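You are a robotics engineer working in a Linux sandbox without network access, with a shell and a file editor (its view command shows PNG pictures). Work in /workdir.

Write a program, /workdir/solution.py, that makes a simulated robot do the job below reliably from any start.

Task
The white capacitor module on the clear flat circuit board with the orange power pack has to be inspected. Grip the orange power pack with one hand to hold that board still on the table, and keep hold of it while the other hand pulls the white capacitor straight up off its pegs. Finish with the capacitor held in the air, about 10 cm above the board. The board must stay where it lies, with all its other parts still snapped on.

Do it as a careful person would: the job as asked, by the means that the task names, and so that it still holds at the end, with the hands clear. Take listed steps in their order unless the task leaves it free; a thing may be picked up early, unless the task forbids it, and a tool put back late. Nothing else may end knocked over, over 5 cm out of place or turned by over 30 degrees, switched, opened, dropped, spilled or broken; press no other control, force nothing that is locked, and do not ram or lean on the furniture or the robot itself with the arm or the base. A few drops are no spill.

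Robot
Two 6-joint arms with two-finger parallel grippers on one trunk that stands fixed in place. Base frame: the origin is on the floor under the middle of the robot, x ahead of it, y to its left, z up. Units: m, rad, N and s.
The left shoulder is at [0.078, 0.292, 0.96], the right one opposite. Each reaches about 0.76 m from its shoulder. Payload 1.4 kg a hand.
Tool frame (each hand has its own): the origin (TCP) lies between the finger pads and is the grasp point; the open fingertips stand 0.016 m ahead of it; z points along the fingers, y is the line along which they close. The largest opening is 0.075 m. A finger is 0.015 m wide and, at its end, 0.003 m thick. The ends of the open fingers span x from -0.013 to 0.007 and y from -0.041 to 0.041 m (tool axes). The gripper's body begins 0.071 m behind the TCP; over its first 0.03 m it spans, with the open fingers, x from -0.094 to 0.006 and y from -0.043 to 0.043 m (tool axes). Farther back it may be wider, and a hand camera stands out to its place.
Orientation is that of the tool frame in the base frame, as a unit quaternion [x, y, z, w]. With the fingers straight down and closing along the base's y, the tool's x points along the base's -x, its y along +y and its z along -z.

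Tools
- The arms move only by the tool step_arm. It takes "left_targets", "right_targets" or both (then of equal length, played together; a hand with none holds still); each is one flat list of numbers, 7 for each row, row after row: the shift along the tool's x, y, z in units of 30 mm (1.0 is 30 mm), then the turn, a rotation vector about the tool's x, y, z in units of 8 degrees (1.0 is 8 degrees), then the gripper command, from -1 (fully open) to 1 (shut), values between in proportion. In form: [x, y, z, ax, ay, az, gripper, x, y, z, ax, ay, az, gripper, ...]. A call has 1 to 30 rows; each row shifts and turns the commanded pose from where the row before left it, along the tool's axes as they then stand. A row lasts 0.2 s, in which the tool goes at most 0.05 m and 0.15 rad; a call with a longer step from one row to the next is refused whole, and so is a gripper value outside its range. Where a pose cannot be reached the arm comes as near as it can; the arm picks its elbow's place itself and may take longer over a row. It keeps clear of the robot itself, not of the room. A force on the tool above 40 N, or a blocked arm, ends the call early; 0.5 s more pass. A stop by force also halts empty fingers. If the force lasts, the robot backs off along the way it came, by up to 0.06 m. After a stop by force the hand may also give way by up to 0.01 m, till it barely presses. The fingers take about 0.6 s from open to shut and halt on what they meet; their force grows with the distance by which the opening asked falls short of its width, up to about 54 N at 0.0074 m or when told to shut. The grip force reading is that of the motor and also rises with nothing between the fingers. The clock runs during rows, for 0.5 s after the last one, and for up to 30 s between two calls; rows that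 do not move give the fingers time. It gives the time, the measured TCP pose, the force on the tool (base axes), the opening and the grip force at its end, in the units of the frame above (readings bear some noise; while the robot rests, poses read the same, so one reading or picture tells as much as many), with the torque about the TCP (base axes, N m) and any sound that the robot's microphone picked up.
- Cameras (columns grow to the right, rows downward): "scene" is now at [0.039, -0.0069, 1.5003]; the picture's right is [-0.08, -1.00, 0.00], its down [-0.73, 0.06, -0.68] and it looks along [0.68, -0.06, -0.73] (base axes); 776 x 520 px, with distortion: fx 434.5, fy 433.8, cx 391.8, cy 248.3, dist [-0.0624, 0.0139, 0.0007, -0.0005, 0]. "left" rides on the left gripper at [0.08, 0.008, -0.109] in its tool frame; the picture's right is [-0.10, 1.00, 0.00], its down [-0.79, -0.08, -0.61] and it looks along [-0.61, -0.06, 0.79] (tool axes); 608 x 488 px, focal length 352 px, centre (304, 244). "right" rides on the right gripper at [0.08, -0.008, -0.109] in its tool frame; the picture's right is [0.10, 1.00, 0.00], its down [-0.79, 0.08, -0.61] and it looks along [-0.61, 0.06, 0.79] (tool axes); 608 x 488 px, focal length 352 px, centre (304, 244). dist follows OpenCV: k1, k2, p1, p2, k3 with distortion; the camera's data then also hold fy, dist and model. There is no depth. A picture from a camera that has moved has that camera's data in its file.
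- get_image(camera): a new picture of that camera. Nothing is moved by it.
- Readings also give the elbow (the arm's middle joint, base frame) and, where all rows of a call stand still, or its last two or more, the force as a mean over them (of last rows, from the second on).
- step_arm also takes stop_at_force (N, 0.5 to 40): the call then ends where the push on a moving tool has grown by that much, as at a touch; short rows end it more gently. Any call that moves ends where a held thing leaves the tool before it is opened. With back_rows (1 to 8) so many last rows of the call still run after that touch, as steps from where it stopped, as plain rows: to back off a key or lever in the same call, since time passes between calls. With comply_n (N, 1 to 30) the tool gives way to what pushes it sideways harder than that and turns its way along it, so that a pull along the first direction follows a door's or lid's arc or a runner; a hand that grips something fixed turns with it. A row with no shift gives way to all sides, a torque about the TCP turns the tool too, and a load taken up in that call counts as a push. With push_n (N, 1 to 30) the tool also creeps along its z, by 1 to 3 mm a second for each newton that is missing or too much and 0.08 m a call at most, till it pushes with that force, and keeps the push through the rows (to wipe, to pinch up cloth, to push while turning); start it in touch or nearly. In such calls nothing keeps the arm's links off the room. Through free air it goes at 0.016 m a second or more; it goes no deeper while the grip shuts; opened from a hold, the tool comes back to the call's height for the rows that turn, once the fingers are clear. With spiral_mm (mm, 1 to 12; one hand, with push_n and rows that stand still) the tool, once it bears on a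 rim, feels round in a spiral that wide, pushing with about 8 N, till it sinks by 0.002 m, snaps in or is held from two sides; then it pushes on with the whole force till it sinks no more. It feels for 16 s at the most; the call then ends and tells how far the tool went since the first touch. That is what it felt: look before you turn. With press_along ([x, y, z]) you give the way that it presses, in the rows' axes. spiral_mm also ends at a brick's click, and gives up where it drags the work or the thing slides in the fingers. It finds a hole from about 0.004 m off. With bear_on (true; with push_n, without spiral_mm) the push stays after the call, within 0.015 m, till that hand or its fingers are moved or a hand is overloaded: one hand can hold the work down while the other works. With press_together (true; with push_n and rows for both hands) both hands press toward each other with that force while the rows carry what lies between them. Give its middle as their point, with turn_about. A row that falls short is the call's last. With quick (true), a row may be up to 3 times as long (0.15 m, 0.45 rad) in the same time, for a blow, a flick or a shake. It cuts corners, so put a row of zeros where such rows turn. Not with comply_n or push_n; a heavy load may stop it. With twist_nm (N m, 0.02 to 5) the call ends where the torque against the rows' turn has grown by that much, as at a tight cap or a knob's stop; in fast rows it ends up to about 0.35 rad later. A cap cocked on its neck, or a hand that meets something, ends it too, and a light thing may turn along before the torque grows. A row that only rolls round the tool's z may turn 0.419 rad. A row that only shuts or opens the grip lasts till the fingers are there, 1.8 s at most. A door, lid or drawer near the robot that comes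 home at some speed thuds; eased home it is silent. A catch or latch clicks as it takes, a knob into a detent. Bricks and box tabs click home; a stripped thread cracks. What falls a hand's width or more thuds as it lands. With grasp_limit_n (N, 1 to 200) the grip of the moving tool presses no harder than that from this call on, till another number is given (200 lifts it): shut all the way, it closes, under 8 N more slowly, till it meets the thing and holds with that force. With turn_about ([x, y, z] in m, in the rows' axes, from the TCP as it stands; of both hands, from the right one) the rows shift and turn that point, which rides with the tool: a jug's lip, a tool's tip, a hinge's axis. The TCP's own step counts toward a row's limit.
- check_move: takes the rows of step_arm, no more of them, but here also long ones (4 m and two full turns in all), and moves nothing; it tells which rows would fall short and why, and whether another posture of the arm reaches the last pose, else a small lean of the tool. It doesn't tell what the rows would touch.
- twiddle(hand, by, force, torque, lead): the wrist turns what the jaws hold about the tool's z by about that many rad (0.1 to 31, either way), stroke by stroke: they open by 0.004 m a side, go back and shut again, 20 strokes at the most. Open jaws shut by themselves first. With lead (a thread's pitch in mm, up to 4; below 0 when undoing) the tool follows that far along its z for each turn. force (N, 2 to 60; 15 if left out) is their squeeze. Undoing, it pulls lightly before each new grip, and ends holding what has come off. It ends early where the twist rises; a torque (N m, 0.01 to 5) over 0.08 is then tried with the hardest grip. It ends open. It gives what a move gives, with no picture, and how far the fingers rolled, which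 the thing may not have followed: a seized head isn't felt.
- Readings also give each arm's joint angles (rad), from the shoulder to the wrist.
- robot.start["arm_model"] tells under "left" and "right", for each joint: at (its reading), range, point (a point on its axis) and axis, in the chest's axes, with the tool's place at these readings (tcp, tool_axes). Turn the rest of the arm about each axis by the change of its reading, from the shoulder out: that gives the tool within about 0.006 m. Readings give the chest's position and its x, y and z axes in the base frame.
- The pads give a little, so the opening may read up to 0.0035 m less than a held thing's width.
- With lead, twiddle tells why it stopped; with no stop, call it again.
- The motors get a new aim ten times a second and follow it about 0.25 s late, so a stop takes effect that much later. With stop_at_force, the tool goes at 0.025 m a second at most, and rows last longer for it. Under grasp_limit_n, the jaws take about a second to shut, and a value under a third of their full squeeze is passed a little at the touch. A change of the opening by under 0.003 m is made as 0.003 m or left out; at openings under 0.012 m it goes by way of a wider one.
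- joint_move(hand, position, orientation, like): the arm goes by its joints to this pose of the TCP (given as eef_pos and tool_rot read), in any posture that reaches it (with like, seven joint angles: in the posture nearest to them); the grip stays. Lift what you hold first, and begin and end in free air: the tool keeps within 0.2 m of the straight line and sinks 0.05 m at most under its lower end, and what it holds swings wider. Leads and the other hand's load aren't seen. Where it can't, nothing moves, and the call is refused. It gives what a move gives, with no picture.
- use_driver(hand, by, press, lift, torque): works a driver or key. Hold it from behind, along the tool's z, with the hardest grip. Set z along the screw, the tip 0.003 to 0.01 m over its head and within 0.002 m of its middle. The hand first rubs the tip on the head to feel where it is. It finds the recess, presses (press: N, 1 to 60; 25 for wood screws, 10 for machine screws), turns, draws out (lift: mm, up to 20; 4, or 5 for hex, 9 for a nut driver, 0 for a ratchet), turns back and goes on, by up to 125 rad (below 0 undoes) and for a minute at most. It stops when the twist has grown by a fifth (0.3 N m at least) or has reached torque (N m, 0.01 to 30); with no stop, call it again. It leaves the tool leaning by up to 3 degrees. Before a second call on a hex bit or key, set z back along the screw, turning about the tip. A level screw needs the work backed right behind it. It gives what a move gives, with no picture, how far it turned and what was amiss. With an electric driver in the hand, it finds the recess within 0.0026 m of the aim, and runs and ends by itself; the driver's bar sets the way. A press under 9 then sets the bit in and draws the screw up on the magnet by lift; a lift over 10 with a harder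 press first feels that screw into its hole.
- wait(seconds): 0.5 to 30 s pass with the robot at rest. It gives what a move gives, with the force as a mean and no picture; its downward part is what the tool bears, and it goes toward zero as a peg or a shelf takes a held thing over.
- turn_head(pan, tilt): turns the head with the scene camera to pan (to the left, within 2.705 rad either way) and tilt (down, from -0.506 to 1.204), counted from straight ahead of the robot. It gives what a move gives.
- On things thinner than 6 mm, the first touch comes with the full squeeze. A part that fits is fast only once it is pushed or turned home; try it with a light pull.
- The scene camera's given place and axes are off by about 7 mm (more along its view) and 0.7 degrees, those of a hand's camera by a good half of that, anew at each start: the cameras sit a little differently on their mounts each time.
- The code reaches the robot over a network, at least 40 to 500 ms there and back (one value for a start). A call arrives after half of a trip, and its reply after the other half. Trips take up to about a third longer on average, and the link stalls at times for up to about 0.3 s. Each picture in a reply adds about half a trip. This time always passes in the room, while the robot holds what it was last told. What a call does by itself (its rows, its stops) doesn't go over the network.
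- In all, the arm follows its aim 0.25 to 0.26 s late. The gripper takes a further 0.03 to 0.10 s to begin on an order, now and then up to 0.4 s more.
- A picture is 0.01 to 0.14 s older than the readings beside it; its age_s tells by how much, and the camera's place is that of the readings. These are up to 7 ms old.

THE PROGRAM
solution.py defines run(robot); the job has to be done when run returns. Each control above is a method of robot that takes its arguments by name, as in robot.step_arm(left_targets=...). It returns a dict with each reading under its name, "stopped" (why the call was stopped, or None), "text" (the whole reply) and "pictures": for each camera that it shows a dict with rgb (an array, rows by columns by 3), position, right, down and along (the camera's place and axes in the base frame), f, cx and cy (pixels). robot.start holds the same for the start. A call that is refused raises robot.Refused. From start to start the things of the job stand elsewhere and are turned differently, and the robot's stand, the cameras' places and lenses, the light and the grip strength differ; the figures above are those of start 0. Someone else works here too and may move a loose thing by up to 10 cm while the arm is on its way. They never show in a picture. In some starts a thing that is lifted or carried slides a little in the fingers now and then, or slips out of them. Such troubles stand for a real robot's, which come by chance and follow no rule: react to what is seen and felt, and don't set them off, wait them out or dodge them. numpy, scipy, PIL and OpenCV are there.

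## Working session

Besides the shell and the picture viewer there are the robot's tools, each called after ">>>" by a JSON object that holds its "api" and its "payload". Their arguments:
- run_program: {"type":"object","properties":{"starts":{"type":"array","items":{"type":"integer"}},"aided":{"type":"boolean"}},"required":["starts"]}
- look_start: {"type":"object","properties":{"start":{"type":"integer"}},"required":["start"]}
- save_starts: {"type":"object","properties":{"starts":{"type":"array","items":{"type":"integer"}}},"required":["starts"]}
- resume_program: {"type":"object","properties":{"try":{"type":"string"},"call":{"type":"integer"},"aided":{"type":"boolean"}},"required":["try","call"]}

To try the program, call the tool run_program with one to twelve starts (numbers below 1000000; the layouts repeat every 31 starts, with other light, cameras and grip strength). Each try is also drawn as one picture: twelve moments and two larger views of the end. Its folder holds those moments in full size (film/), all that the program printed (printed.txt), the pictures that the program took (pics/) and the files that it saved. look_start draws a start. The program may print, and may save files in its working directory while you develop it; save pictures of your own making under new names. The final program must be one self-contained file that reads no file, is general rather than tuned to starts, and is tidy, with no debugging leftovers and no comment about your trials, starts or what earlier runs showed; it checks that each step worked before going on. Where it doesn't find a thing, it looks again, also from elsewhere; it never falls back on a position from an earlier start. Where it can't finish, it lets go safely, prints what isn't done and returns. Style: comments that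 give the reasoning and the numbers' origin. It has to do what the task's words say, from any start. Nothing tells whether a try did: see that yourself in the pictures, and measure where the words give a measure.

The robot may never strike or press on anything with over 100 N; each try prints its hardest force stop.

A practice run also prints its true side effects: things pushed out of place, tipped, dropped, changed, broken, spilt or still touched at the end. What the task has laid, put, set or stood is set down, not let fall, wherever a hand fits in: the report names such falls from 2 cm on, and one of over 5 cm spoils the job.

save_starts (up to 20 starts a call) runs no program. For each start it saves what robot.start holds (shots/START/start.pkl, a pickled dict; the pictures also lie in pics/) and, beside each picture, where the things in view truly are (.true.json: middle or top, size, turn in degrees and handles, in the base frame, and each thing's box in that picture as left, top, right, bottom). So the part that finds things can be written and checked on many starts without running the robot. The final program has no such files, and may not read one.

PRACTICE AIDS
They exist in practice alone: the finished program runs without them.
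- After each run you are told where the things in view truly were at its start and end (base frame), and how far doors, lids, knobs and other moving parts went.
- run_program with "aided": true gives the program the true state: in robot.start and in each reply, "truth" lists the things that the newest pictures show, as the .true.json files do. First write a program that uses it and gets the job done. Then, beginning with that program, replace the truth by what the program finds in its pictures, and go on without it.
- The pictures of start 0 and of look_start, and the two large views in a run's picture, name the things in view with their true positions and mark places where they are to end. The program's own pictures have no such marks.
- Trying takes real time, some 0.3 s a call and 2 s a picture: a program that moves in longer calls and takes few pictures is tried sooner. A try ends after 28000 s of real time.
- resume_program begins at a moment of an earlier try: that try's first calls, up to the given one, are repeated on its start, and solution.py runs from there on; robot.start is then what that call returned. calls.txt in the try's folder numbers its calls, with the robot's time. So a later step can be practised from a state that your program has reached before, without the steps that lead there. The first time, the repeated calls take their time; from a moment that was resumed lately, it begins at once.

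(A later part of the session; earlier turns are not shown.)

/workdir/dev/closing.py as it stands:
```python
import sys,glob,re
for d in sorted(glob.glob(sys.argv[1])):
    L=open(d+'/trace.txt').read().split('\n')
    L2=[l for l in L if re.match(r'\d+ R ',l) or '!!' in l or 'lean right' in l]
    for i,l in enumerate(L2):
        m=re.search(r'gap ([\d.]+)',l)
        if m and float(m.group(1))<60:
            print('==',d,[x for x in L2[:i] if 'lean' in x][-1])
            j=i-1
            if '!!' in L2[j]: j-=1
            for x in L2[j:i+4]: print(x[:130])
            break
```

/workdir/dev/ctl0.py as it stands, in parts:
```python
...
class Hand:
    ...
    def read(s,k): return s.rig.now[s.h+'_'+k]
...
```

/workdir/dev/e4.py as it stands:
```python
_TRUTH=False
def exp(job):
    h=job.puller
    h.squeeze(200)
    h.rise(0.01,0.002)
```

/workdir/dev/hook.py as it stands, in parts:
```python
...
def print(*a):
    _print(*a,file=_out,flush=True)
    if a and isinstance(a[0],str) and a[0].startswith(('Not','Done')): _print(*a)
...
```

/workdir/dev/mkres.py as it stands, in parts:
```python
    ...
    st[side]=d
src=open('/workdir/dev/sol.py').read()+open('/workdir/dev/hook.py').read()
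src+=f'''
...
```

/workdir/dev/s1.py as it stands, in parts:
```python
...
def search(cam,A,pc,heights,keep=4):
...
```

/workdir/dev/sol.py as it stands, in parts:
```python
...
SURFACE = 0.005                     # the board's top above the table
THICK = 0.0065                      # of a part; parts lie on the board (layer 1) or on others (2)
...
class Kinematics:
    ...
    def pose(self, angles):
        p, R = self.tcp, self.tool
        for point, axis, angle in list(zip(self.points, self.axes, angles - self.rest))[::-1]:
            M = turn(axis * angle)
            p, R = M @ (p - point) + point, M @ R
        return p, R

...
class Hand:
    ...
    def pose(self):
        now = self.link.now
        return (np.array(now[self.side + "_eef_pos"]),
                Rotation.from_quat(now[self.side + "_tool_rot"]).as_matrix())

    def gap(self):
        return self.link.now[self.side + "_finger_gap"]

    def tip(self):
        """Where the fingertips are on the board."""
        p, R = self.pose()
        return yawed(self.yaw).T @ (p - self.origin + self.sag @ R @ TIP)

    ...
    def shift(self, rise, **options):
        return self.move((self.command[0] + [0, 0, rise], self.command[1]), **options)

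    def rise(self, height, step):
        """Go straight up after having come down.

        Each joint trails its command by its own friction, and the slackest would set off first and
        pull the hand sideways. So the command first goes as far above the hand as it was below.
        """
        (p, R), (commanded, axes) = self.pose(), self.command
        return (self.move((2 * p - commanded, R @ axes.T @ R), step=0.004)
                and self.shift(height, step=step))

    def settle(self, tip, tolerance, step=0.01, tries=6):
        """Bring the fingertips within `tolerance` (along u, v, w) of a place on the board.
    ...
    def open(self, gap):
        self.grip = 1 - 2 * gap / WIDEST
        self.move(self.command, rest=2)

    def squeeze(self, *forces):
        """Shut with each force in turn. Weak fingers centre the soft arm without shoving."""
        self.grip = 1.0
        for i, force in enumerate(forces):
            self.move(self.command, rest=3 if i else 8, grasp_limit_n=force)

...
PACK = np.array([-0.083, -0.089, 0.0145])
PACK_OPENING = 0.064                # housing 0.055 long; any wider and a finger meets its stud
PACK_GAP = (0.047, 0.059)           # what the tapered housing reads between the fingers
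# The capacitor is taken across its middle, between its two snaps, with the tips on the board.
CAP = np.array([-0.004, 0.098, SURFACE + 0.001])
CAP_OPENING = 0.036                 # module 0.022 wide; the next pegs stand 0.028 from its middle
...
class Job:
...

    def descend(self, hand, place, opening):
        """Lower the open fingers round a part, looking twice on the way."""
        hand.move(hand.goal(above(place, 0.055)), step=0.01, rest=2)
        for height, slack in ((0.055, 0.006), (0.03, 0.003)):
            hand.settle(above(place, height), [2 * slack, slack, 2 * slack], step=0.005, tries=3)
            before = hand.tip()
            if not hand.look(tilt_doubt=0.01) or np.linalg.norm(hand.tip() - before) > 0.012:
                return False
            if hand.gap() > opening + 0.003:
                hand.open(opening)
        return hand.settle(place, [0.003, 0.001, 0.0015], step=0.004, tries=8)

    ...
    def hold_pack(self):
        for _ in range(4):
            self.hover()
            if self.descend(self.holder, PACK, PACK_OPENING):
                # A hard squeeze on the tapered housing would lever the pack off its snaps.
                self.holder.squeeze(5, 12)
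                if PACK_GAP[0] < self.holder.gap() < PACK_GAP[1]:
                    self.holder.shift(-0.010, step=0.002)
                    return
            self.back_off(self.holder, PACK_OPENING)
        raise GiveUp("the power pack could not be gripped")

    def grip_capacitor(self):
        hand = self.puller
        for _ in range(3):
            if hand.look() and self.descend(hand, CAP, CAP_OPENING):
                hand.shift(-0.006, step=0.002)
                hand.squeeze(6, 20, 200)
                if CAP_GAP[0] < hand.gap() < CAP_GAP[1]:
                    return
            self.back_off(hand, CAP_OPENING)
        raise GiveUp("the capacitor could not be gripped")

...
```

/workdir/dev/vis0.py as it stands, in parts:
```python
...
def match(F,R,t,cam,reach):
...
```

>>> {"api": "resume_program", "payload": {"try": "015_start47", "call": 24}}

```text
start 47: the program ran to its end; ended at 53 s after 3 calls; force stops 0; side effects: power pack is still touched; picture: runs/023_start47/film.png
truly, at the start (base frame, m): power pack middle [0.508, -0.066, 0.816], turned 20.0 degrees; capacitor module middle [0.506, 0.142, 0.81], turned 20.0 degrees; lead middle [0.488, -0.085, 0.843]; jack plug middle [0.491, -0.05, 0.835], turned 20.0 degrees; tapped resistor middle [0.509, 0.054, 0.81], turned 20.0 degrees; short link middle [0.524, -0.03, 0.81], turned 20.0 degrees; main switch middle [0.554, -0.079, 0.824], slid to 0.0 (shut 0.0, open 0.006); short link middle [0.523, 0.014, 0.817], turned 20.0 degrees; upper medium link middle [0.552, 0.099, 0.817], turned 20.0 degrees; slide switch module middle [0.557, -0.078, 0.817], turned 20.0 degrees; short link middle [0.556, 0.13, 0.81], turned 20.0 degrees; short link middle [0.548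, 0.068, 0.81], turned 20.0 degrees; circuit board middle [0.54, 0.05, 0.804], turned 20.0 degrees; lower medium link middle [0.528, 0.001, 0.81], turned 20.0 degrees; tapped resistor middle [0.588, 0.082, 0.81], turned 20.0 degrees; short link middle [0.595, -0.019, 0.817], turned 20.0 degrees
truly, at the end (base frame, m): power pack middle [0.509, -0.066, 0.816], turned 20.0 degrees; capacitor module middle [0.508, 0.142, 0.822], turned 20.0 degrees; jack plug middle [0.492, -0.05, 0.835], turned 20.0 degrees; lead middle [0.489, -0.085, 0.843]; short link middle [0.525, -0.03, 0.81], turned 20.0 degrees; short link middle [0.557, 0.13, 0.81], turned 20.0 degrees; upper medium link middle [0.553, 0.099, 0.817], turned 20.0 degrees; slide switch module middle [0.558, -0.078, 0.817], turned 20.0 degrees; lower medium link middle [0.529, 0.001, 0.81], turned 20.0 degrees; short link middle [0.524, 0.014, 0.817], turned 20.0 degrees; short link middle [0.55, 0.068, 0.81], turned 20.0 degrees; tapped resistor middle [0.51, 0.054, 0.81], turned 20.0 degrees; circuit board middle [0.541, 0.05, 0.804], turned 20.0 degrees; tapped resistor middle [0.589, 0.083, 0.81], turned 20.0 degrees; short link middle [0.596, -0.019, 0.817], turned 20.0 degrees; tapped resistor middle [0.591, -0.006, 0.81], turned 20.0 degrees
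truly, parts that move: main switch slides from 0 (shut) to 6 (open) mm: 0 at the start, 0 to 0 on the way, 0 at the end
```

```bash
cd /workdir && cut -c1-130 runs/023_start47/trace.txt | tail -5;  python3 dev/mkres.py 015_start43 24 dev/e4.py
```

```text
   !! 1 ['heard: pop']
1 L tip [-1.6 97.2  4.8] lag [ 3.6 -1.2 12.2] F [ 3.5 -1.3  4.8] gap 21.2 53.0  t 48.7
2 L tip [-0.8 94.6 11.2] lag [-2.2 -0.9 -5.8] F [ 5.4 -2.1 -0.2] gap 21.2 53.4  t 51.0
3 L tip [-2.2 95.8 17.4] lag [-3.8 -0.3 -9.6] F [-0.9  0.5 -2.5] gap 21.2 53.4  t 53.1
```

>>> {"api": "resume_program", "payload": {"try": "015_start43", "call": 24}}

```text
start 43: the program ran to its end; ended at 48 s after 3 calls; force stops 0; side effects: power pack is still touched; picture: runs/024_start43/film.png
truly, at the start (base frame, m): power pack middle [0.508, -0.116, 0.816], turned 20.0 degrees; capacitor module middle [0.506, 0.092, 0.81], turned 20.0 degrees; lead middle [0.488, -0.135, 0.843]; jack plug middle [0.491, -0.1, 0.835], turned 20.0 degrees; tapped resistor middle [0.509, 0.004, 0.81], turned 20.0 degrees; upper medium link middle [0.552, 0.049, 0.817], turned 20.0 degrees; short link middle [0.556, 0.08, 0.81], turned 20.0 degrees; short link middle [0.524, -0.08, 0.81], turned 20.0 degrees; short link middle [0.523, -0.036, 0.817], turned 20.0 degrees; short link middle [0.548, 0.018, 0.81], turned 20.0 degrees; main switch middle [0.554, -0.129, 0.824], slid to 0.0 (shut 0.0, open 0.006); circuit board middle [0.54, 0.0, 0.804], turned 20.0 degrees; lower medium link middle [0.528, -0.049, 0.81], turned 20.0 degrees; slide switch module middle [0.557, -0.128, 0.817], turned 20.0 degrees; tapped resistor middle [0.588, 0.032, 0.81], turned 20.0 degrees; short link middle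 [0.602, -0.007, 0.817], turned 20.0 degrees
truly, at the end (base frame, m): power pack middle [0.51, -0.116, 0.816], turned 20.0 degrees; capacitor module middle [0.505, 0.093, 0.823], turned 21.0 degrees; jack plug middle [0.492, -0.099, 0.835], turned 20.0 degrees; lead middle [0.489, -0.135, 0.843]; short link middle [0.525, -0.079, 0.81], turned 20.0 degrees; short link middle [0.556, 0.081, 0.81], turned 20.0 degrees; slide switch module middle [0.558, -0.127, 0.817], turned 20.0 degrees; upper medium link middle [0.552, 0.05, 0.817], turned 20.0 degrees; lower medium link middle [0.529, -0.048, 0.81], turned 20.0 degrees; short link middle [0.524, -0.035, 0.817], turned 20.0 degrees; short link middle [0.549, 0.019, 0.81], turned 20.0 degrees; tapped resistor middle [0.509, 0.004, 0.81], turned 20.0 degrees; circuit board middle [0.541, 0.001, 0.804], turned 20.0 degrees; tapped resistor middle [0.588, 0.033, 0.81], turned 20.0 degrees; short link middle [0.596, -0.068, 0.817], turned 20.0 degrees; tapped resistor middle [0.591, -0.055, 0.81], turned 20.0 degrees
truly, parts that move: main switch slides from 0 (shut) to 6 (open) mm: 0 at the start, 0 to 0 on the way, 0 at the end
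```

```bash
cd /workdir && cut -c1-130 runs/024_start43/trace.txt | tail -5
```

```text
   !! 1 ['heard: pop']
1 L tip [-3.9 98.7  5. ] lag [ 1.4 -1.1 12.4] F [-2.7  0.7  3.2] gap 21.3 52.0  t 43.5
2 L tip [-3.4 97.2 11.5] lag [-0.6 -0.  -5.9] F [ 8.6 -5.5 -1.3] gap 21.3 52.1  t 45.7
3 L tip [-4.7 99.1 18.5] lag [-2.4  1.2 -8.9] F [-1.8  0.5 -2.2] gap 21.3 52.0  t 47.6
```

```bash
cd /workdir && python3 - <<'E'
s=open('dev/sol.py').read()
s=s.replace('''    def rise(self, height, step):''','''    def press(self, floor, depth):
        """Bear down on what lies at height `floor` by commanding the fingertips `depth` below it."""
        lag = self.pose()[0][2] - self.command[0][2]
        return self.shift(lag + min(floor - self.tip()[2], 0) - depth, step=0.002)

    def rise(self, height, step):''')
s=s.replace('''    def descend(self, hand, place, opening):''','''    def descend(self, hand, place, opening, tolerance):''')
s=s.replace('''hand.settle(place, [0.003, 0.001, 0.0015], step=0.004, tries=8)''','''hand.settle(place, tolerance, step=0.004, tries=8)''')
s=s.replace('''            if self.descend(self.holder, PACK, PACK_OPENING):
                # A hard squeeze on the tapered housing would lever the pack off its snaps.
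                self.holder.squeeze(5, 12)
                if PACK_GAP[0] < self.holder.gap() < PACK_GAP[1]:
                    self.holder.shift(-0.010, step=0.002)
                    return
''','''            if self.descend(self.holder, PACK, PACK_OPENING, [0.003, 0.0015, 0.003]):
                self.holder.press(SURFACE + THICK, 0.017)
                # A hard squeeze on the tapered housing would lever the pack off its snaps.
                self.holder.squeeze(5, 10)
                if PACK_GAP[0] < self.holder.gap() < PACK_GAP[1]:
                    return
''')
s=s.replace('''self.descend(hand, CAP, CAP_OPENING):
                hand.shift(-0.006, step=0.002)
                hand.squeeze(6, 20, 200)
''','''self.descend(hand, CAP, CAP_OPENING, [0.003, 0.001, 0.001]):
                hand.open(0.022)
                hand.shift(-0.010, step=0.002)
                hand.squeeze(6, 20, 200)
''')
s=s.replace("CAP = np.array([-0.004, 0.098, SURFACE + 0.001])","CAP = np.array([-0.004, 0.098, SURFACE + 0.0035])")
open('dev/sol.py','w').write(s)
E
cat dev/sol.py dev/hook.py > solution.py
cat > dev/summ.py <<'E'
import sys,glob,re
for d in sorted(glob.glob('runs/'+sys.argv[1]+'_*')):
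    L=open(d+'/trace.txt').read().split('\n'); out=[]
    for i,l in enumerate(L):
        if '!!' in l:
            m=re.search(r'(\d+) ([LR]) tip \[(.*?)\].*gap ([\d.]+) ([\d.]+)',L[i+1])
            out.append(l.strip()[3:70]+(f' {m.group(2)} w={m.group(3).split()[2]} gap={m.group(4)} f={m.group(5)}' if m else ''))
        if l.startswith('Not'): out.append(l)
    print(d[5:],'calls',max(int(m.group(1)) for l in L for m in [re.match(r'\s*(\d+) [LR]',l)] if m),' | '.join(out))
E
```

```text
(no output)
```

>>> {"api": "run_program", "payload": {"starts": [52,53,54,55,56,57,58,59]}}

```text
start 52: the program ran to its end; ended at 77 s after 41 calls; force stops 0; side effects: none; picture: runs/025_start52/film.png
truly, at the start (base frame, m): power pack middle [0.558, -0.066, 0.816], turned 20.0 degrees; capacitor module middle [0.556, 0.142, 0.81], turned 20.0 degrees; tapped resistor middle [0.559, 0.054, 0.81], turned 20.0 degrees; jack plug middle [0.541, -0.05, 0.835], turned 20.0 degrees; short link middle [0.573, 0.014, 0.817], turned 20.0 degrees; upper medium link middle [0.602, 0.099, 0.817], turned 20.0 degrees; lead middle [0.538, -0.085, 0.843]; short link middle [0.598, 0.068, 0.81], turned 20.0 degrees; circuit board middle [0.59, 0.05, 0.804], turned 20.0 degrees; short link middle [0.606, 0.13, 0.81], turned 20.0 degrees; lower medium link middle [0.578, 0.001, 0.81], turned 20.0 degrees; short link middle [0.574, -0.03, 0.81], turned 20.0 degrees; tapped resistor middle [0.638, 0.082, 0.81], turned 20.0 degrees; short link middle [0.652, 0.043, 0.817], turned 20.0 degrees; tapped resistor middle [0.64, -0.006, 0.81], turned 20.0 degrees; slide switch module middle [0.607, -0.078, 0.817], turned 20.0 degrees
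truly, at the end (base frame, m): power pack middle [0.56, -0.067, 0.816], turned 20.0 degrees; capacitor module middle [0.557, 0.142, 0.907], turned 20.0 degrees; lead middle [0.539, -0.086, 0.843]; jack plug middle [0.542, -0.05, 0.835], turned 20.0 degrees; main switch middle [0.605, -0.079, 0.824], slid to 0.0 (shut 0.0, open 0.006); short link middle [0.576, -0.031, 0.81], turned 20.0 degrees; slide switch module middle [0.608, -0.078, 0.817], turned 20.0 degrees; upper medium link middle [0.603, 0.099, 0.817], turned 20.0 degrees; short link middle [0.606, 0.13, 0.81], turned 20.0 degrees; lower medium link middle [0.579, 0.001, 0.81], turned 20.0 degrees; short link middle [0.574, 0.014, 0.817], turned 20.0 degrees; short link middle [0.599, 0.068, 0.81], turned 20.0 degrees; tapped resistor middle [0.56, 0.053, 0.81], turned 20.0 degrees; tapped resistor middle [0.639, 0.082, 0.81], turned 20.0 degrees; circuit board middle [0.591, 0.05, 0.804], turned 20.0 degrees; short link middle [0.646, -0.02, 0.817], turned 20.0 degrees
truly, parts that move: main switch slides from 0 (shut) to 6 (open) mm: 0 at the start, 0 to 0 on the way, 0 at the end

start 53: the program ran to its end; ended at 69 s after 47 calls; force stops 0; side effects: none; picture: runs/025_start53/film.png
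truly, at the start (base frame, m): power pack middle [0.558, -0.066, 0.816], turned 20.0 degrees; capacitor module middle [0.556, 0.142, 0.81], turned 20.0 degrees; tapped resistor middle [0.559, 0.054, 0.81], turned 20.0 degrees; jack plug middle [0.541, -0.05, 0.835], turned 20.0 degrees; upper medium link middle [0.602, 0.099, 0.817], turned 20.0 degrees; short link middle [0.573, 0.014, 0.817], turned 20.0 degrees; short link middle [0.606, 0.13, 0.81], turned 20.0 degrees; short link middle [0.598, 0.068, 0.81], turned 20.0 degrees; circuit board middle [0.59, 0.05, 0.804], turned 20.0 degrees; lower medium link middle [0.578, 0.001, 0.81], turned 20.0 degrees; lead middle [0.538, -0.085, 0.843]; short link middle [0.574, -0.03, 0.81], turned 20.0 degrees; tapped resistor middle [0.638, 0.082, 0.81], turned 20.0 degrees; short link middle [0.652, 0.043, 0.817], turned 20.0 degrees; tapped resistor middle [0.64, -0.006, 0.81], turned 20.0 degrees; main switch middle [0.604, -0.079, 0.824], slid to 0.0 (shut 0.0, open 0.006)
truly, at the end (base frame, m): power pack middle [0.56, -0.067, 0.816], turned 20.0 degrees; capacitor module middle [0.558, 0.14, 0.914], turned 20.0 degrees; lead middle [0.539, -0.086, 0.843]; jack plug middle [0.542, -0.05, 0.835], turned 20.0 degrees; main switch middle [0.605, -0.079, 0.824], slid to 0.0 (shut 0.0, open 0.006); short link middle [0.575, -0.03, 0.81], turned 20.0 degrees; slide switch module middle [0.608, -0.078, 0.817], turned 20.0 degrees; lower medium link middle [0.579, 0.001, 0.81], turned 20.0 degrees; upper medium link middle [0.602, 0.099, 0.817], turned 20.0 degrees; short link middle [0.574, 0.014, 0.817], turned 20.0 degrees; short link middle [0.606, 0.13, 0.81], turned 20.0 degrees; short link middle [0.599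, 0.068, 0.81], turned 20.0 degrees; tapped resistor middle [0.559, 0.053, 0.81], turned 20.0 degrees; short link middle [0.646, -0.019, 0.817], turned 20.0 degrees; tapped resistor middle [0.638, 0.082, 0.81], turned 20.0 degrees; tapped resistor middle [0.641, -0.006, 0.81], turned 20.0 degrees
truly, parts that move: main switch slides from 0 (shut) to 6 (open) mm: 0 at the start, 0 to 0 on the way, 0 at the end

start 54: the program ran to its end; ended at 58 s after 40 calls; force stops 0; side effects: none; picture: runs/025_start54/film.png
truly, at the start (base frame, m): power pack middle [0.508, -0.066, 0.816], turned 20.0 degrees; capacitor module middle [0.506, 0.142, 0.81], turned 20.0 degrees; tapped resistor middle [0.509, 0.054, 0.81], turned 20.0 degrees; upper medium link middle [0.552, 0.099, 0.817], turned 20.0 degrees; short link middle [0.556, 0.13, 0.81], turned 20.0 degrees; short link middle [0.523, 0.014, 0.817], turned 20.0 degrees; short link middle [0.548, 0.068, 0.81], turned 20.0 degrees; jack plug middle [0.491, -0.05, 0.835], turned 20.0 degrees; circuit board middle [0.54, 0.05, 0.804], turned 20.0 degrees; lower medium link middle [0.528, 0.001, 0.81], turned 20.0 degrees; lead middle [0.488, -0.085, 0.843]; short link middle [0.524, -0.03, 0.81], turned 20.0 degrees; tapped resistor middle [0.588, 0.082, 0.81], turned 20.0 degrees; short link middle [0.602, 0.043, 0.817], turned 20.0 degrees; tapped resistor middle [0.59, -0.006, 0.81], turned 20.0 degrees; main switch middle [0.554, -0.079, 0.824], slid to 0.0 (shut 0.0, open 0.006)
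truly, at the end (base frame, m): power pack middle [0.509, -0.067, 0.816], turned 20.0 degrees; capacitor module middle [0.509, 0.141, 0.913], turned 20.0 degrees; lead middle [0.489, -0.086, 0.843]; jack plug middle [0.492, -0.05, 0.835], turned 20.0 degrees; main switch middle [0.555, -0.079, 0.824], slid to 0.0 (shut 0.0, open 0.006); short link middle [0.525, -0.03, 0.81], turned 20.0 degrees; slide switch module middle [0.558, -0.078, 0.817], turned 20.0 degrees; upper medium link middle [0.553, 0.099, 0.817], turned 20.0 degrees; lower medium link middle [0.529, 0.001, 0.81], turned 20.0 degrees; short link middle [0.556, 0.13, 0.81], turned 20.0 degrees; short link middle [0.524, 0.014, 0.817], turned 20.0 degrees; short link middle [0.549, 0.068, 0.81], turned 20.0 degrees; tapped resistor middle [0.51, 0.053, 0.81], turned 20.0 degrees; short link middle [0.596, -0.02, 0.817], turned 20.0 degrees; tapped resistor middle [0.589, 0.082, 0.81], turned 20.0 degrees; circuit board middle [0.541, 0.05, 0.804], turned 20.0 degrees
truly, parts that move: main switch slides from 0 (shut) to 6 (open) mm: 0 at the start, 0 to 0 on the way, 0 at the end

start 55: the program ran to its end; ended at 81 s after 59 calls; force stops 0; side effects: none; picture: runs/025_start55/film.png
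truly, at the start (base frame, m): power pack middle [0.508, -0.066, 0.816], turned 20.0 degrees; capacitor module middle [0.506, 0.142, 0.81], turned 20.0 degrees; lead middle [0.488, -0.085, 0.843]; jack plug middle [0.491, -0.05, 0.835], turned 20.0 degrees; short link middle [0.524, -0.03, 0.81], turned 20.0 degrees; main switch middle [0.554, -0.079, 0.824], slid to 0.0 (shut 0.0, open 0.006); slide switch module middle [0.557, -0.078, 0.817], turned 20.0 degrees; short link middle [0.523, 0.014, 0.817], turned 20.0 degrees; lower medium link middle [0.528, 0.001, 0.81], turned 20.0 degrees; tapped resistor middle [0.509, 0.054, 0.81], turned 20.0 degrees; circuit board middle [0.54, 0.05, 0.804], turned 20.0 degrees; upper medium link middle [0.552, 0.099, 0.817], turned 20.0 degrees; short link middle [0.595, -0.019, 0.817], turned 20.0 degrees; short link middle [0.556, 0.13, 0.81], turned 20.0 degrees; tapped resistor middle [0.59, -0.006, 0.81], turned 20.0 degrees; short link middle [0.548, 0.068, 0.81], turned 20.0 degrees
truly, at the end (base frame, m): power pack middle [0.509, -0.066, 0.816], turned 20.0 degrees; capacitor module middle [0.509, 0.141, 0.912], turned 20.0 degrees; lead middle [0.489, -0.085, 0.843]; jack plug middle [0.492, -0.05, 0.835], turned 20.0 degrees; main switch middle [0.555, -0.079, 0.824], slid to 0.0 (shut 0.0, open 0.006); short link middle [0.525, -0.03, 0.81], turned 20.0 degrees; slide switch module middle [0.558, -0.078, 0.817], turned 20.0 degrees; upper medium link middle [0.553, 0.099, 0.817], turned 20.0 degrees; short link middle [0.556, 0.13, 0.81], turned 20.0 degrees; lower medium link middle [0.529, 0.001, 0.81], turned 20.0 degrees; short link middle [0.524, 0.014, 0.817], turned 20.0 degrees; short link middle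 [0.549, 0.068, 0.81], turned 20.0 degrees; tapped resistor middle [0.51, 0.053, 0.81], turned 20.0 degrees; short link middle [0.596, -0.019, 0.817], turned 20.0 degrees; tapped resistor middle [0.588, 0.082, 0.81], turned 20.0 degrees; circuit board middle [0.541, 0.05, 0.804], turned 20.0 degrees
truly, parts that move: main switch slides from 0 (shut) to 6 (open) mm: 0 at the start, 0 to 0 on the way, 0 at the end

start 56: the program ran to its end; ended at 67 s after 38 calls; force stops 0; side effects: none; picture: runs/025_start56/film.png
truly, at the start (base frame, m): power pack middle [0.508, -0.116, 0.816], turned 20.0 degrees; capacitor module middle [0.506, 0.092, 0.81], turned 20.0 degrees; tapped resistor middle [0.509, 0.004, 0.81], turned 20.0 degrees; jack plug middle [0.491, -0.1, 0.835], turned 20.0 degrees; upper medium link middle [0.552, 0.049, 0.817], turned 20.0 degrees; short link middle [0.523, -0.036, 0.817], turned 20.0 degrees; short link middle [0.556, 0.08, 0.81], turned 20.0 degrees; short link middle [0.548, 0.018, 0.81], turned 20.0 degrees; circuit board middle [0.54, 0.0, 0.804], turned 20.0 degrees; lower medium link middle [0.528, -0.049, 0.81], turned 20.0 degrees; lead middle [0.488, -0.135, 0.843]; short link middle [0.524, -0.08, 0.81], turned 20.0 degrees; tapped resistor middle [0.588, 0.032, 0.81], turned 20.0 degrees; short link middle [0.602, -0.007, 0.817], turned 20.0 degrees; tapped resistor middle [0.59, -0.056, 0.81], turned 20.0 degrees; slide switch module middle [0.557, -0.128, 0.817], turned 20.0 degrees
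truly, at the end (base frame, m): power pack middle [0.509, -0.115, 0.816], turned 20.0 degrees; capacitor module middle [0.511, 0.091, 0.914], turned 20.0 degrees; lead middle [0.488, -0.134, 0.843]; jack plug middle [0.491, -0.099, 0.835], turned 20.0 degrees; main switch middle [0.554, -0.128, 0.824], slid to 0.0 (shut 0.0, open 0.006); short link middle [0.525, -0.079, 0.81], turned 20.0 degrees; slide switch module middle [0.557, -0.127, 0.817], turned 20.0 degrees; upper medium link middle [0.552, 0.05, 0.817], turned 20.0 degrees; short link middle [0.556, 0.081, 0.81], turned 20.0 degrees; lower medium link middle [0.528, -0.048, 0.81], turned 20.0 degrees; short link middle [0.524, -0.035, 0.817], turned 20.0 degrees; short link middle [0.549, 0.019, 0.81], turned 20.0 degrees; tapped resistor middle [0.509, 0.005, 0.81], turned 20.0 degrees; tapped resistor middle [0.588, 0.033, 0.81], turned 20.0 degrees; short link middle [0.595, -0.068, 0.817], turned 20.0 degrees; circuit board middle [0.54, 0.001, 0.804], turned 20.0 degrees
truly, parts that move: main switch slides from 0 (shut) to 6 (open) mm: 0 at the start, 0 to 0 on the way, 0 at the end

start 57: the program ran to its end; ended at 88 s after 57 calls; force stops 0; side effects: none; picture: runs/025_start57/film.png
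truly, at the start (base frame, m): power pack middle [0.558, -0.066, 0.816], turned 20.0 degrees; capacitor module middle [0.556, 0.142, 0.81], turned 20.0 degrees; tapped resistor middle [0.559, 0.054, 0.81], turned 20.0 degrees; lead middle [0.538, -0.085, 0.843]; jack plug middle [0.541, -0.05, 0.835], turned 20.0 degrees; short link middle [0.573, 0.014, 0.817], turned 20.0 degrees; upper medium link middle [0.602, 0.099, 0.817], turned 20.0 degrees; short link middle [0.606, 0.13, 0.81], turned 20.0 degrees; short link middle [0.598, 0.068, 0.81], turned 20.0 degrees; circuit board middle [0.59, 0.05, 0.804], turned 20.0 degrees; lower medium link middle [0.578, 0.001, 0.81], turned 20.0 degrees; short link middle [0.574, -0.03, 0.81], turned 20.0 degrees; tapped resistor middle [0.638, 0.082, 0.81], turned 20.0 degrees; main switch middle [0.604, -0.079, 0.824], slid to 0.0 (shut 0.0, open 0.006); slide switch module middle [0.607, -0.078, 0.817], turned 20.0 degrees; short link middle [0.652, 0.043, 0.817], turned 20.0 degrees
truly, at the end (base frame, m): power pack middle [0.559, -0.065, 0.816], turned 20.0 degrees; capacitor module middle [0.556, 0.143, 0.908], turned 21.0 degrees; lead middle [0.538, -0.084, 0.843]; jack plug middle [0.541, -0.049, 0.835], turned 20.0 degrees; main switch middle [0.605, -0.078, 0.824], slid to 0.0 (shut 0.0, open 0.006); short link middle [0.575, -0.029, 0.81], turned 20.0 degrees; slide switch module middle [0.607, -0.077, 0.817], turned 20.0 degrees; upper medium link middle [0.603, 0.1, 0.817], turned 20.0 degrees; short link middle [0.606, 0.131, 0.81], turned 20.0 degrees; lower medium link middle [0.579, 0.002, 0.81], turned 20.0 degrees; short link middle [0.574, 0.015, 0.817], turned 20.0 degrees; short link middle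 [0.599, 0.069, 0.81], turned 20.0 degrees; tapped resistor middle [0.56, 0.055, 0.81], turned 20.0 degrees; tapped resistor middle [0.639, 0.083, 0.81], turned 20.0 degrees; short link middle [0.646, -0.018, 0.817], turned 20.0 degrees; circuit board middle [0.591, 0.051, 0.804], turned 20.0 degrees
truly, parts that move: main switch slides from 0 (shut) to 6 (open) mm: 0 at the start, 0 to 0 on the way, 0 at the end

start 58: the program ran to its end; ended at 59 s after 39 calls; force stops 0; side effects: none; picture: runs/025_start58/film.png
truly, at the start (base frame, m): power pack middle [0.508, -0.016, 0.816], turned 20.0 degrees; capacitor module middle [0.506, 0.192, 0.81], turned 20.0 degrees; tapped resistor middle [0.509, 0.104, 0.81], turned 20.0 degrees; short link middle [0.556, 0.18, 0.81], turned 20.0 degrees; upper medium link middle [0.552, 0.149, 0.817], turned 20.0 degrees; short link middle [0.548, 0.118, 0.81], turned 20.0 degrees; short link middle [0.523, 0.064, 0.817], turned 20.0 degrees; circuit board middle [0.54, 0.1, 0.804], turned 20.0 degrees; lower medium link middle [0.528, 0.051, 0.81], turned 20.0 degrees; jack plug middle [0.491, 0.0, 0.835], turned 20.0 degrees; tapped resistor middle [0.588, 0.132, 0.81], turned 20.0 degrees; short link middle [0.524, 0.02, 0.81], turned 20.0 degrees; lead middle [0.488, -0.035, 0.843]; short link middle [0.602, 0.093, 0.817], turned 20.0 degrees; tapped resistor middle [0.59, 0.044, 0.81], turned 20.0 degrees; short link middle [0.595, 0.031, 0.817], turned 20.0 degrees
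truly, at the end (base frame, m): power pack middle [0.509, -0.017, 0.816], turned 20.0 degrees; capacitor module middle [0.508, 0.191, 0.912], turned 20.0 degrees; lead middle [0.489, -0.036, 0.843]; jack plug middle [0.491, 0.0, 0.835], turned 20.0 degrees; main switch middle [0.555, -0.029, 0.824], slid to 0.0 (shut 0.0, open 0.006); short link middle [0.525, 0.019, 0.81], turned 20.0 degrees; slide switch module middle [0.558, -0.028, 0.817], turned 20.0 degrees; lower medium link middle [0.529, 0.051, 0.81], turned 20.0 degrees; upper medium link middle [0.552, 0.149, 0.817], turned 20.0 degrees; short link middle [0.524, 0.064, 0.817], turned 20.0 degrees; short link middle [0.555, 0.18, 0.81], turned 20.0 degrees; short link middle [0.549, 0.118, 0.81], turned 20.0 degrees; tapped resistor middle [0.509, 0.103, 0.81], turned 20.0 degrees; short link middle [0.596, 0.031, 0.817], turned 20.0 degrees; tapped resistor middle [0.588, 0.132, 0.81], turned 20.0 degrees; tapped resistor middle [0.591, 0.044, 0.81], turned 20.0 degrees
truly, parts that move: main switch slides from 0 (shut) to 6 (open) mm: 0 at the start, 0 to 0 on the way, 0 at the end

start 59: the program ran to its end; ended at 72 s after 38 calls; force stops 0; side effects: none; picture: runs/025_start59/film.png
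truly, at the start (base frame, m): power pack middle [0.508, -0.066, 0.816], turned 20.0 degrees; capacitor module middle [0.506, 0.142, 0.81], turned 20.0 degrees; tapped resistor middle [0.509, 0.054, 0.81], turned 20.0 degrees; upper medium link middle [0.552, 0.099, 0.817], turned 20.0 degrees; short link middle [0.523, 0.014, 0.817], turned 20.0 degrees; jack plug middle [0.491, -0.05, 0.835], turned 20.0 degrees; short link middle [0.556, 0.13, 0.81], turned 20.0 degrees; short link middle [0.548, 0.068, 0.81], turned 20.0 degrees; circuit board middle [0.54, 0.05, 0.804], turned 20.0 degrees; lower medium link middle [0.528, 0.001, 0.81], turned 20.0 degrees; lead middle [0.488, -0.085, 0.843]; short link middle [0.524, -0.03, 0.81], turned 20.0 degrees; tapped resistor middle [0.588, 0.082, 0.81], turned 20.0 degrees; short link middle [0.602, 0.043, 0.817], turned 20.0 degrees; tapped resistor middle [0.59, -0.006, 0.81], turned 20.0 degrees; main switch middle [0.554, -0.079, 0.824], slid to 0.0 (shut 0.0, open 0.006)
truly, at the end (base frame, m): power pack middle [0.509, -0.066, 0.816], turned 20.0 degrees; capacitor module middle [0.511, 0.142, 0.914], turned 20.0 degrees; lead middle [0.488, -0.085, 0.843]; jack plug middle [0.491, -0.05, 0.835], turned 20.0 degrees; main switch middle [0.554, -0.079, 0.824], slid to 0.0 (shut 0.0, open 0.006); short link middle [0.525, -0.03, 0.81], turned 20.0 degrees; slide switch module middle [0.557, -0.078, 0.817], turned 20.0 degrees; upper medium link middle [0.553, 0.099, 0.817], turned 20.0 degrees; short link middle [0.556, 0.13, 0.81], turned 20.0 degrees; lower medium link middle [0.529, 0.001, 0.81], turned 20.0 degrees; short link middle [0.524, 0.014, 0.817], turned 20.0 degrees; short link middle [0.549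, 0.068, 0.81], turned 20.0 degrees; tapped resistor middle [0.51, 0.054, 0.81], turned 20.0 degrees; short link middle [0.596, -0.019, 0.817], turned 20.0 degrees; tapped resistor middle [0.588, 0.082, 0.81], turned 20.0 degrees; circuit board middle [0.541, 0.05, 0.804], turned 20.0 degrees
truly, parts that move: main switch slides from 0 (shut) to 6 (open) mm: 0 at the start, 0 to 0 on the way, 0 at the end
```

```bash
cd /workdir && python3 dev/summ.py 025; for s in 52 53 54 55 56 57 58 59; do echo == $s; grep " L tip\|!!" runs/025_start$s/trace.txt | grep -m1 -B1 -A4 "gap 2[0-9]" | cut -c1-110; done
```

```text
025_start52 calls 41 26 ['heard: pop'] L w=4.6 gap=22.0 f=4.8
025_start53 calls 47 18 ['heard: pop, pop'] R w=13.3 gap=53.1 f=4.4 | 37 ['heard: pop'] L w=11.3 gap=21.2 f=50.8
025_start54 calls 40 30 ['heard: pop'] L w=5.3 gap=21.2 f=49.7
025_start55 calls 59 47 ['heard: pop'] L w=6.3 gap=22.0 f=5.7
025_start56 calls 38 29 ['heard: pop'] L w=10.6 gap=21.1 f=56.6
025_start57 calls 57 46 ['heard: pop'] L w=14.2 gap=21.3 f=51.9 | 53 ['stopped in row 6 (right hand): the held thing left the tool; t R w=14. gap=51.7 f=12.5
025_start58 calls 39 31 ['heard: pop'] L w=26.6 gap=21.2 f=52.0
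025_start59 calls 38 25 ['heard: pop'] L w=5.3 gap=21.3 f=48.3
== 52
23 L tip [-3.6 97.7  9. ] lag [ 2. -1.  8.] F [ 1.2 -0.4  2. ] gap 36.0 0.0  t 42.8
24 L tip [-3.9 97.6  7.8] lag [ 1.8 -1.2  6.8] F [-5.9  2.3  0.6] gap 22.3 1.4  t 44.4
25 L tip [-3.2 97.5  5.3] lag [ 2.5 -1.1 14.3] F [ 4.2 -3.1  4.1] gap 22.4 2.2  t 46.5
   !! 26 ['heard: pop']
26 L tip [-3.3 97.5  4.6] lag [ 2.3 -1.2 13.6] F [-4.7  0.7  3.5] gap 22.0 4.8  t 49.4
27 L tip [-3.2 97.7  4.6] lag [ 2.3 -1.  13.6] F [-3.   0.9  4.1] gap 21.5 18.8  t 51.1
== 53
31 L tip [-3.6 98.8  7.7] lag [1.2 1.3 3.8] F [-5.6  2.1  0.6] gap 36.1 0.1  t 42.7
32 L tip [-3.3 97.5  7.7] lag [1.9 0.2 3.8] F [-5.5  2.9 -0.5] gap 22.3 1.3  t 44.1
33 L tip [-3.9 96.8  7.5] lag [ 1.6 -0.6 13.6] F [-1.4  0.9  3.7] gap 22.3 1.3  t 45.9
34 L tip [-3.8 96.7  7.1] lag [ 1.7 -0.7 13.2] F [ 2.9 -1.1  5.7] gap 22.1 3.9  t 48.5
35 L tip [-3.4 97.2  7.1] lag [ 1.9 -0.1 13.2] F [ 1.6 -1.8  4.4] gap 21.4 18.1  t 49.9
36 L tip [-3.6 96.8  7.1] lag [ 1.8 -0.5 13.2] F [ 2.4 -1.   4.5] gap 21.2 50.9  t 51.4
== 54
25 L tip [-3.6 97.5  8.1] lag [ 1.1 -3.1  7.4] F [-0.6 -0.5  1.3] gap 36.0 0.0  t 33.5
26 L tip [-3.5 97.2  8. ] lag [ 1.2 -3.3  7.3] F [-0.4  0.7  3.1] gap 22.3 1.1  t 34.9
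27 L tip [-3.  97.5  5.3] lag [ 1.6 -2.9 14.6] F [-5.8  1.8  4.7] gap 22.3 1.6  t 36.6
28 L tip [-2.8 97.4  5.3] lag [ 1.8 -2.9 14.6] F [-4.7  1.4  3.9] gap 22.0 4.7  t 39.2
29 L tip [-2.8 97.5  5.3] lag [ 1.8 -2.8 14.6] F [-5.7  0.6  4.8] gap 21.6 18.0  t 40.5
   !! 30 ['heard: pop']
== 55
44 L tip [-4.1 98.7  8.2] lag [0.6 0.2 3.5] F [-5.3  2.6 -0.2] gap 36.0 0.1  t 58.2
45 L tip [-3.6 97.1  7.9] lag [ 1.6 -1.1  3.2] F [-2.5  1.   0.3] gap 22.3 1.4  t 59.6
46 L tip [-3.6 97.   6.5] lag [ 1.6 -1.2 11.8] F [-0.3 -0.3  3.3] gap 22.3 1.6  t 61.4
   !! 47 ['heard: pop']
47 L tip [-3.4 96.8  6.3] lag [ 1.7 -1.3 11.6] F [0.7 0.2 4.1] gap 22.0 5.7  t 63.7
48 L tip [-3.1 97.2  6.3] lag [ 1.9 -0.9 11.6] F [-0.1  0.3  4.4] gap 21.4 19.9  t 65.1
== 56
23 L tip [-3.8 98.1  8. ] lag [ 1.9 -1.5  7.6] F [-0.2  0.4  0.7] gap 35.9 0.0  t 38.3
24 L tip [-3.7 97.5  7.6] lag [ 2.2 -2.   7.2] F [-0.9 -0.6  1.4] gap 22.2 1.9  t 44.3
25 L tip [-3.1 97.2  5.1] lag [ 2.7 -2.1 14.7] F [-0.5 -0.3  4.3] gap 22.2 2.4  t 46.0
26 L tip [-3.5 96.8  4.9] lag [ 2.5 -2.6 14.5] F [-5.9  2.5  4.3] gap 21.8 6.2  t 48.6
27 L tip [-3.4 96.9  4.9] lag [ 2.6 -2.5 14.5] F [-4.8  3.   3.8] gap 21.5 15.4  t 49.9
28 L tip [-3.3 97.   4.9] lag [ 2.6 -2.4 14.5] F [-4.7  3.   3.6] gap 21.1 56.7  t 51.3
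== 57
40 L tip [-2.1 97.8  9.3] lag [ 2.6 -1.8  8.5] F [-0.3 -0.6  1.1] gap 35.9 0.2  t 57.2
41 L tip [-2.5 97.6  5.3] lag [ 2.3 -2.2  4.5] F [ 1.7 -1.6  1.7] gap 22.4 1.6  t 63.2
42 L tip [-2.  97.6  4.5] lag [ 2.7 -2.  13.7] F [ 7.5 -4.6  6. ] gap 22.4 0.8  t 65.0
43 L tip [-2.1 97.8  4.5] lag [ 2.6 -1.9 13.7] F [-0.4 -0.7  3.7] gap 22.1 4.9  t 67.4
44 L tip [-2.1 97.7  4.4] lag [ 2.6 -2.  13.6] F [-0.1 -0.5  4. ] gap 21.6 18.6  t 68.8
45 L tip [-2.1 97.7  4.4] lag [ 2.6 -2.  13.6] F [ 0.7 -1.9  4.2] gap 21.3 52.0  t 70.2
== 58
24 L tip [-5.3 97.8  9.2] lag [0.9 0.8 5.3] F [ 0.6 -0.3  1.3] gap 36.0 0.0  t 35.3
25 L tip [-5.  97.7  8.9] lag [1.2 0.8 5. ] F [0.4 0.  1.9] gap 22.3 1.5  t 36.6
26 L tip [-4.4 98.   5.9] lag [ 1.6  1.3 12. ] F [-3.2  0.7  4. ] gap 22.3 2.1  t 38.4
27 L tip [-4.4 98.   5.8] lag [ 1.6  1.3 11.9] F [-4.5  0.5  4.5] gap 22.0 5.0  t 40.8
28 L tip [-4.4 98.   5.8] lag [ 1.6  1.3 11.9] F [-3.5  2.2  4. ] gap 21.5 18.7  t 42.2
29 L tip [-4.4 98.   5.8] lag [ 1.6  1.3 11.9] F [-5.4  1.6  3.8] gap 21.2 52.7  t 43.5
== 59
23 L tip [-2.  97.8  8.8] lag [ 3.3 -0.7  7.1] F [-0.3  0.5  1. ] gap 35.9 0.0  t 43.2
24 L tip [-2.2 97.6  7.7] lag [ 3.1 -1.   6. ] F [-3.   0.8  1.4] gap 22.2 1.8  t 44.9
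   !! 25 ['heard: pop']
25 L tip [-1.7 98.   5.3] lag [ 3.4 -0.4 13.6] F [ 4.7 -2.5  4.5] gap 21.3 48.3  t 47.1
26 L tip [-1.6 98.1  5.1] lag [ 3.4 -0.3 13.4] F [-2.2 -0.2  4.1] gap 21.9 8.6  t 49.8
27 L tip [-1.7 98.   5.1] lag [ 3.4 -0.4 13.4] F [-2.6  0.5  4.5] gap 21.5 19.4  t 51.5
```

```bash
cd /workdir && grep -v "^[0-9]* L\| L look" runs/025_start53/trace.txt | sed -n 6,26p | cut -c1-170; echo; grep -v "^[0-9]* L\| L look" runs/025_start57/trace.txt | sed -n 6,60p | cut -c1-170; python3 dev/closing.py 'runs/025_*'
```

```text
   lean right 20
   lean left 24
7 R tip [-97.6 -87.8 103.9] lag [-0.1  1.2  4.4] F [-0.2 -0.4  0.2] gap 75.0 0.1  t 11.0
   8 R look True [(39, 0.83)] cal [  77.    -8.  -108.1] tip [-94.8 -79.6  98.8] o [594.9  44.7 793.3] yaw 19.9 sag [ 1.9 -2.9 -0. ]
   lean right 22
   lean left 26
10 R tip [-84.2 -84.8  62.2] lag [-2.6  3.4  7.2] F [0.1 0.7 2.2] gap 75.0 0.2  t 14.0
   11 R look True [(31, 0.66)] cal [  77.    -8.  -108.1] tip [-86.  -83.4  60.9] o [597.4  43.8 794.1] yaw 19.7 sag [ 1.8 -3.  -0. ]
12 R tip [-86.1 -84.5  59. ] lag [-2.3  2.4  4.8] F [-0.7 -0.5  0.1] gap 63.9 0.1  t 16.0
13 R tip [-81.9 -88.8  31.8] lag [-1.4  2.9  6.7] F [-0.9  0.4  0.9] gap 63.9 0.1  t 18.0
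   14 R look True [(22, 0.48), (22, 0.48), (21, 0.46), (0, 0.0)] cal [  77.    -8.  -108.1] tip [-81.5 -89.   31.7] o [597.1  43.5 793.7] yaw 19.7 sag [ 1.6 -3.  -0. ]
15 R tip [-80.9 -89.9  18.5] lag [ 0.8  2.5 10.1] F [-1.2 -0.3  1.4] gap 63.9 0.1  t 21.4
16 R tip [-81.9 -89.6  14. ] lag [1.9 2.3 9.6] F [1.  1.3 1.8] gap 63.9 0.1  t 22.9
17 R tip [-82.2 -89.8  13. ] lag [ 1.7  2.  18.5] F [0.3 0.2 5.9] gap 63.9 0.1  t 24.5
   !! 18 ['heard: pop, pop']
18 R tip [-79.8 -89.8  13.3] lag [ 3.8  2.8 18.8] F [-3.7 -1.8  3.9] gap 53.1 4.4  t 27.5
19 R tip [-79.9 -89.8  13.3] lag [ 3.7  2.8 18.8] F [-2.4 -0.4  4.3] gap 52.9 9.5  t 28.9
   !! 37 ['heard: pop']
43 R tip [-79.  -89.6  13.6] lag [4.4 3.2 9.1] F [-8.7 -4.8  0.1] gap 52.9 9.3  t 62.1
44 R tip [-79.4 -90.1  13.3] lag [4.3 2.7 8.8] F [-6.6 -3.9  0.6] gap 63.7 0.1  t 63.5
45 R tip [-78.3 -89.1  14. ] lag [-3.7 -1.5 -8.1] F [-5.1 -2.5 -1.6] gap 63.7 0.1  t 65.3

5 R tip [-101.   -88.5  102.1] lag [-2.9 -0.7  2.6] F [-6.5 -2.9 -2. ] gap 74.9 0.1  t 9.0
   6 R look True [(39, 0.83)] cal [  84.3   -5.9 -111.3] tip [-103.   -97.2   96.4] o [594.5  54.2 805.1] yaw 16.7 sag [-1.1  3.4 -0. ]
   lean right 16
   lean left 22
8 R tip [-81.5 -90.3  59.3] lag [ 1.7 -1.   4.3] F [-7.2 -4.5 -1.2] gap 74.9 0.0  t 11.8
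   9 R look True [(34, 0.72)] cal [  84.3   -5.9 -111.3] tip [-83.  -92.3  59.1] o [594.9  56.9 805.2] yaw 16.8 sag [-1.   3.5 -0. ]
10 R tip [-84.7 -92.8  56.1] lag [ 0.1 -1.7  1.2] F [-5.3 -2.4 -1.5] gap 64.0 0.1  t 13.6
11 R tip [-83.7 -88.7  30.3] lag [-0.5 -1.6  1.5] F [2.8 0.2 1.3] gap 64.0 0.0  t 15.6
   12 R look True [(24, 0.52), (23, 0.5), (23, 0.5), (25, 0.54)] cal [  84.3   -5.9 -111.3] tip [-83.9 -88.3  30.7] o [594.9  56.7 805.1] yaw 16.9 sag [-1.2  3.7 -0. ]
13 R tip [-82.  -88.8  12.2] lag [ 0.2 -0.9 -0.5] F [7.9 3.8 1.4] gap 64.0 0.2  t 19.2
14 R tip [-82.4 -89.2  10.6] lag [-0.3 -1.4 16.1] F [2.2 1.  5.6] gap 64.0 0.1  t 21.8
15 R tip [-81.7 -89.2  10.8] lag [ 0.3 -1.1 16.3] F [5.4 2.7 6.1] gap 56.4 4.5  t 25.1
16 R tip [-81.6 -89.8  10.7] lag [ 0.5 -1.6 16.2] F [1.4 0.2 4.8] gap 56.2 9.4  t 26.5
   lean left 18
   !! 46 ['heard: pop']
   !! 53 ['stopped in row 6 (right hand): the held thing left the tool; the commanded pose is now the measured one']
53 R tip [-80.1 -89.3  14. ] lag [0. 0. 0.] F [ 0.4 -0.6  0.4] gap 51.7 12.5 STOP t 82.2
54 R tip [-80.4 -89.1  12.6] lag [-0.3  0.1 -1.4] F [4.1 2.2 0. ] gap 63.7 0.1  t 83.5
55 R tip [-80.2 -88.8  11.8] lag [0.4 0.2 0.6] F [5.  2.  2.3] gap 63.7 0.1  t 84.3
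56 R tip [-79.8 -88.7  45.6] lag [0.7 0.4 4.4] F [-5.5 -2.8 -0.2] gap 63.7 0.1  t 86.3
   lean right 20
57 R tip [-95.2 -90.5  88.9] lag [  0.4  -1.6 -11.1] F [ 3.   0.9 -1.6] gap 63.7 0.1  t 88.3
== runs/025_start52    lean right 18
14 R tip [-83.3 -89.2  12. ] lag [-0.8  2.  17.5] F [8.5 4.8 8.1] gap 63.8 0.1  t 26.7
15 R tip [-81.5 -88.8  12.6] lag [ 0.6  2.9 18.1] F [3.  1.9 5.3] gap 56.0 6.1  t 30.0
16 R tip [-81.5 -88.8  12.6] lag [ 0.6  2.9 18.1] F [2.7 1.7 5.4] gap 56.0 6.7  t 31.6
   !! 26 ['heard: pop']
37 R tip [-80.5 -89.4  13. ] lag [1.7 2.7 8.5] F [-8.4 -3.6  0. ] gap 56.2 6.6  t 68.6
== runs/025_start53    lean right 22
17 R tip [-82.2 -89.8  13. ] lag [ 1.7  2.  18.5] F [0.3 0.2 5.9] gap 63.9 0.1  t 24.5
   !! 18 ['heard: pop, pop']
18 R tip [-79.8 -89.8  13.3] lag [ 3.8  2.8 18.8] F [-3.7 -1.8  3.9] gap 53.1 4.4  t 27.5
19 R tip [-79.9 -89.8  13.3] lag [ 3.7  2.8 18.8] F [-2.4 -0.4  4.3] gap 52.9 9.5  t 28.9
   !! 37 ['heard: pop']
43 R tip [-79.  -89.6  13.6] lag [4.4 3.2 9.1] F [-8.7 -4.8  0.1] gap 52.9 9.3  t 62.1
== runs/025_start54    lean right 14
16 R tip [-82.7 -88.4  13. ] lag [ 2.2  0.5 18.5] F [4.8 2.1 7.2] gap 64.1 0.1  t 21.0
17 R tip [-82.  -88.6  13.1] lag [ 2.8  0.7 18.6] F [-0.9 -0.7  5.4] gap 56.5 5.0  t 23.9
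18 R tip [-81.6 -89.   13.2] lag [ 3.2  0.4 18.7] F [4.1 2.2 7. ] gap 56.2 9.3  t 25.3
   !! 30 ['heard: pop']
36 R tip [-81.7 -89.2  13.4] lag [3.2 0.1 8.9] F [-5.1 -3.4  1.7] gap 56.2 9.7  t 50.8
== runs/025_start55    lean right 14
14 R tip [-81.  -88.3  12.8] lag [ 2.   2.1 18.3] F [4.2 3.5 6.9] gap 64.0 0.0  t 19.4
15 R tip [-80.3 -88.8  13.1] lag [ 2.7  1.9 18.6] F [1.1 0.9 6.2] gap 55.9 9.2  t 22.8
16 R tip [-80.3 -88.8  13.1] lag [ 2.7  1.9 18.6] F [1.  1.9 5.8] gap 55.9 8.8  t 24.1
   !! 47 ['heard: pop']
55 R tip [-79.6 -88.5  13.5] lag [3.2 2.4 9. ] F [-5.  -1.8  0.5] gap 56.0 8.5  t 74.8
== runs/025_start56    lean right 14
14 R tip [-82.5 -88.9  12.2] lag [ 2.4 -0.2 17.7] F [4.5 2.1 7. ] gap 64.0 0.1  t 20.8
15 R tip [-81.9 -90.   12.2] lag [ 3.2 -0.9 17.7] F [0.2 0.2 6.3] gap 58.5 3.2  t 28.0
16 R tip [-81.1 -89.9  12.7] lag [ 3.9 -0.6 18.2] F [-2.5 -0.6  6.1] gap 52.5 10.2  t 29.9
   !! 29 ['heard: pop']
34 R tip [-80.8 -89.6  13.2] lag [ 4.  -0.2  8.7] F [-4.6 -1.2  2.6] gap 52.5 10.7  t 60.1
== runs/025_start57    lean right 16
14 R tip [-82.4 -89.2  10.6] lag [-0.3 -1.4 16.1] F [2.2 1.  5.6] gap 64.0 0.1  t 21.8
15 R tip [-81.7 -89.2  10.8] lag [ 0.3 -1.1 16.3] F [5.4 2.7 6.1] gap 56.4 4.5  t 25.1
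16 R tip [-81.6 -89.8  10.7] lag [ 0.5 -1.6 16.2] F [1.4 0.2 4.8] gap 56.2 9.4  t 26.5
   !! 46 ['heard: pop']
   !! 53 ['stopped in row 6 (right hand): the held thing left the tool; the commanded pose is now the measured one']
== runs/025_start58    lean right 14
15 R tip [-81.6 -88.9  12.2] lag [ 2.3  1.8 17.7] F [3.3 2.4 6.8] gap 64.1 0.0  t 22.7
16 R tip [-80.9 -88.9  12.6] lag [ 2.8  1.9 18.2] F [-2.9 -1.2  5.1] gap 56.0 5.4  t 25.6
17 R tip [-80.8 -88.8  12.7] lag [ 2.9  2.  18.3] F [1.9 3.3 5.9] gap 56.0 10.6  t 27.0
   !! 31 ['heard: pop']
35 R tip [-80.7 -88.4  13.5] lag [2.8 2.4 9.1] F [-2.1 -1.1  1.9] gap 56.0 10.6  t 52.5
== runs/025_start59    lean right 14
14 R tip [-82.9 -88.7  12.3] lag [-1.7  4.3 17.8] F [6.1 4.9 9.9] gap 63.8 0.0  t 26.9
15 R tip [-81.5 -89.8  13. ] lag [-0.3  3.7 18.5] F [1.1 0.7 5. ] gap 53.4 3.8  t 30.2
16 R tip [-81.4 -89.8  13. ] lag [-0.2  3.7 18.5] F [0.4 1.8 6.4] gap 52.8 9.0  t 31.9
   !! 25 ['heard: pop']
34 R tip [-80.9 -89.5  13.3] lag [0.2 4.2 8.8] F [-9.1 -4.3  1.5] gap 52.8 9.2  t 64.4
```

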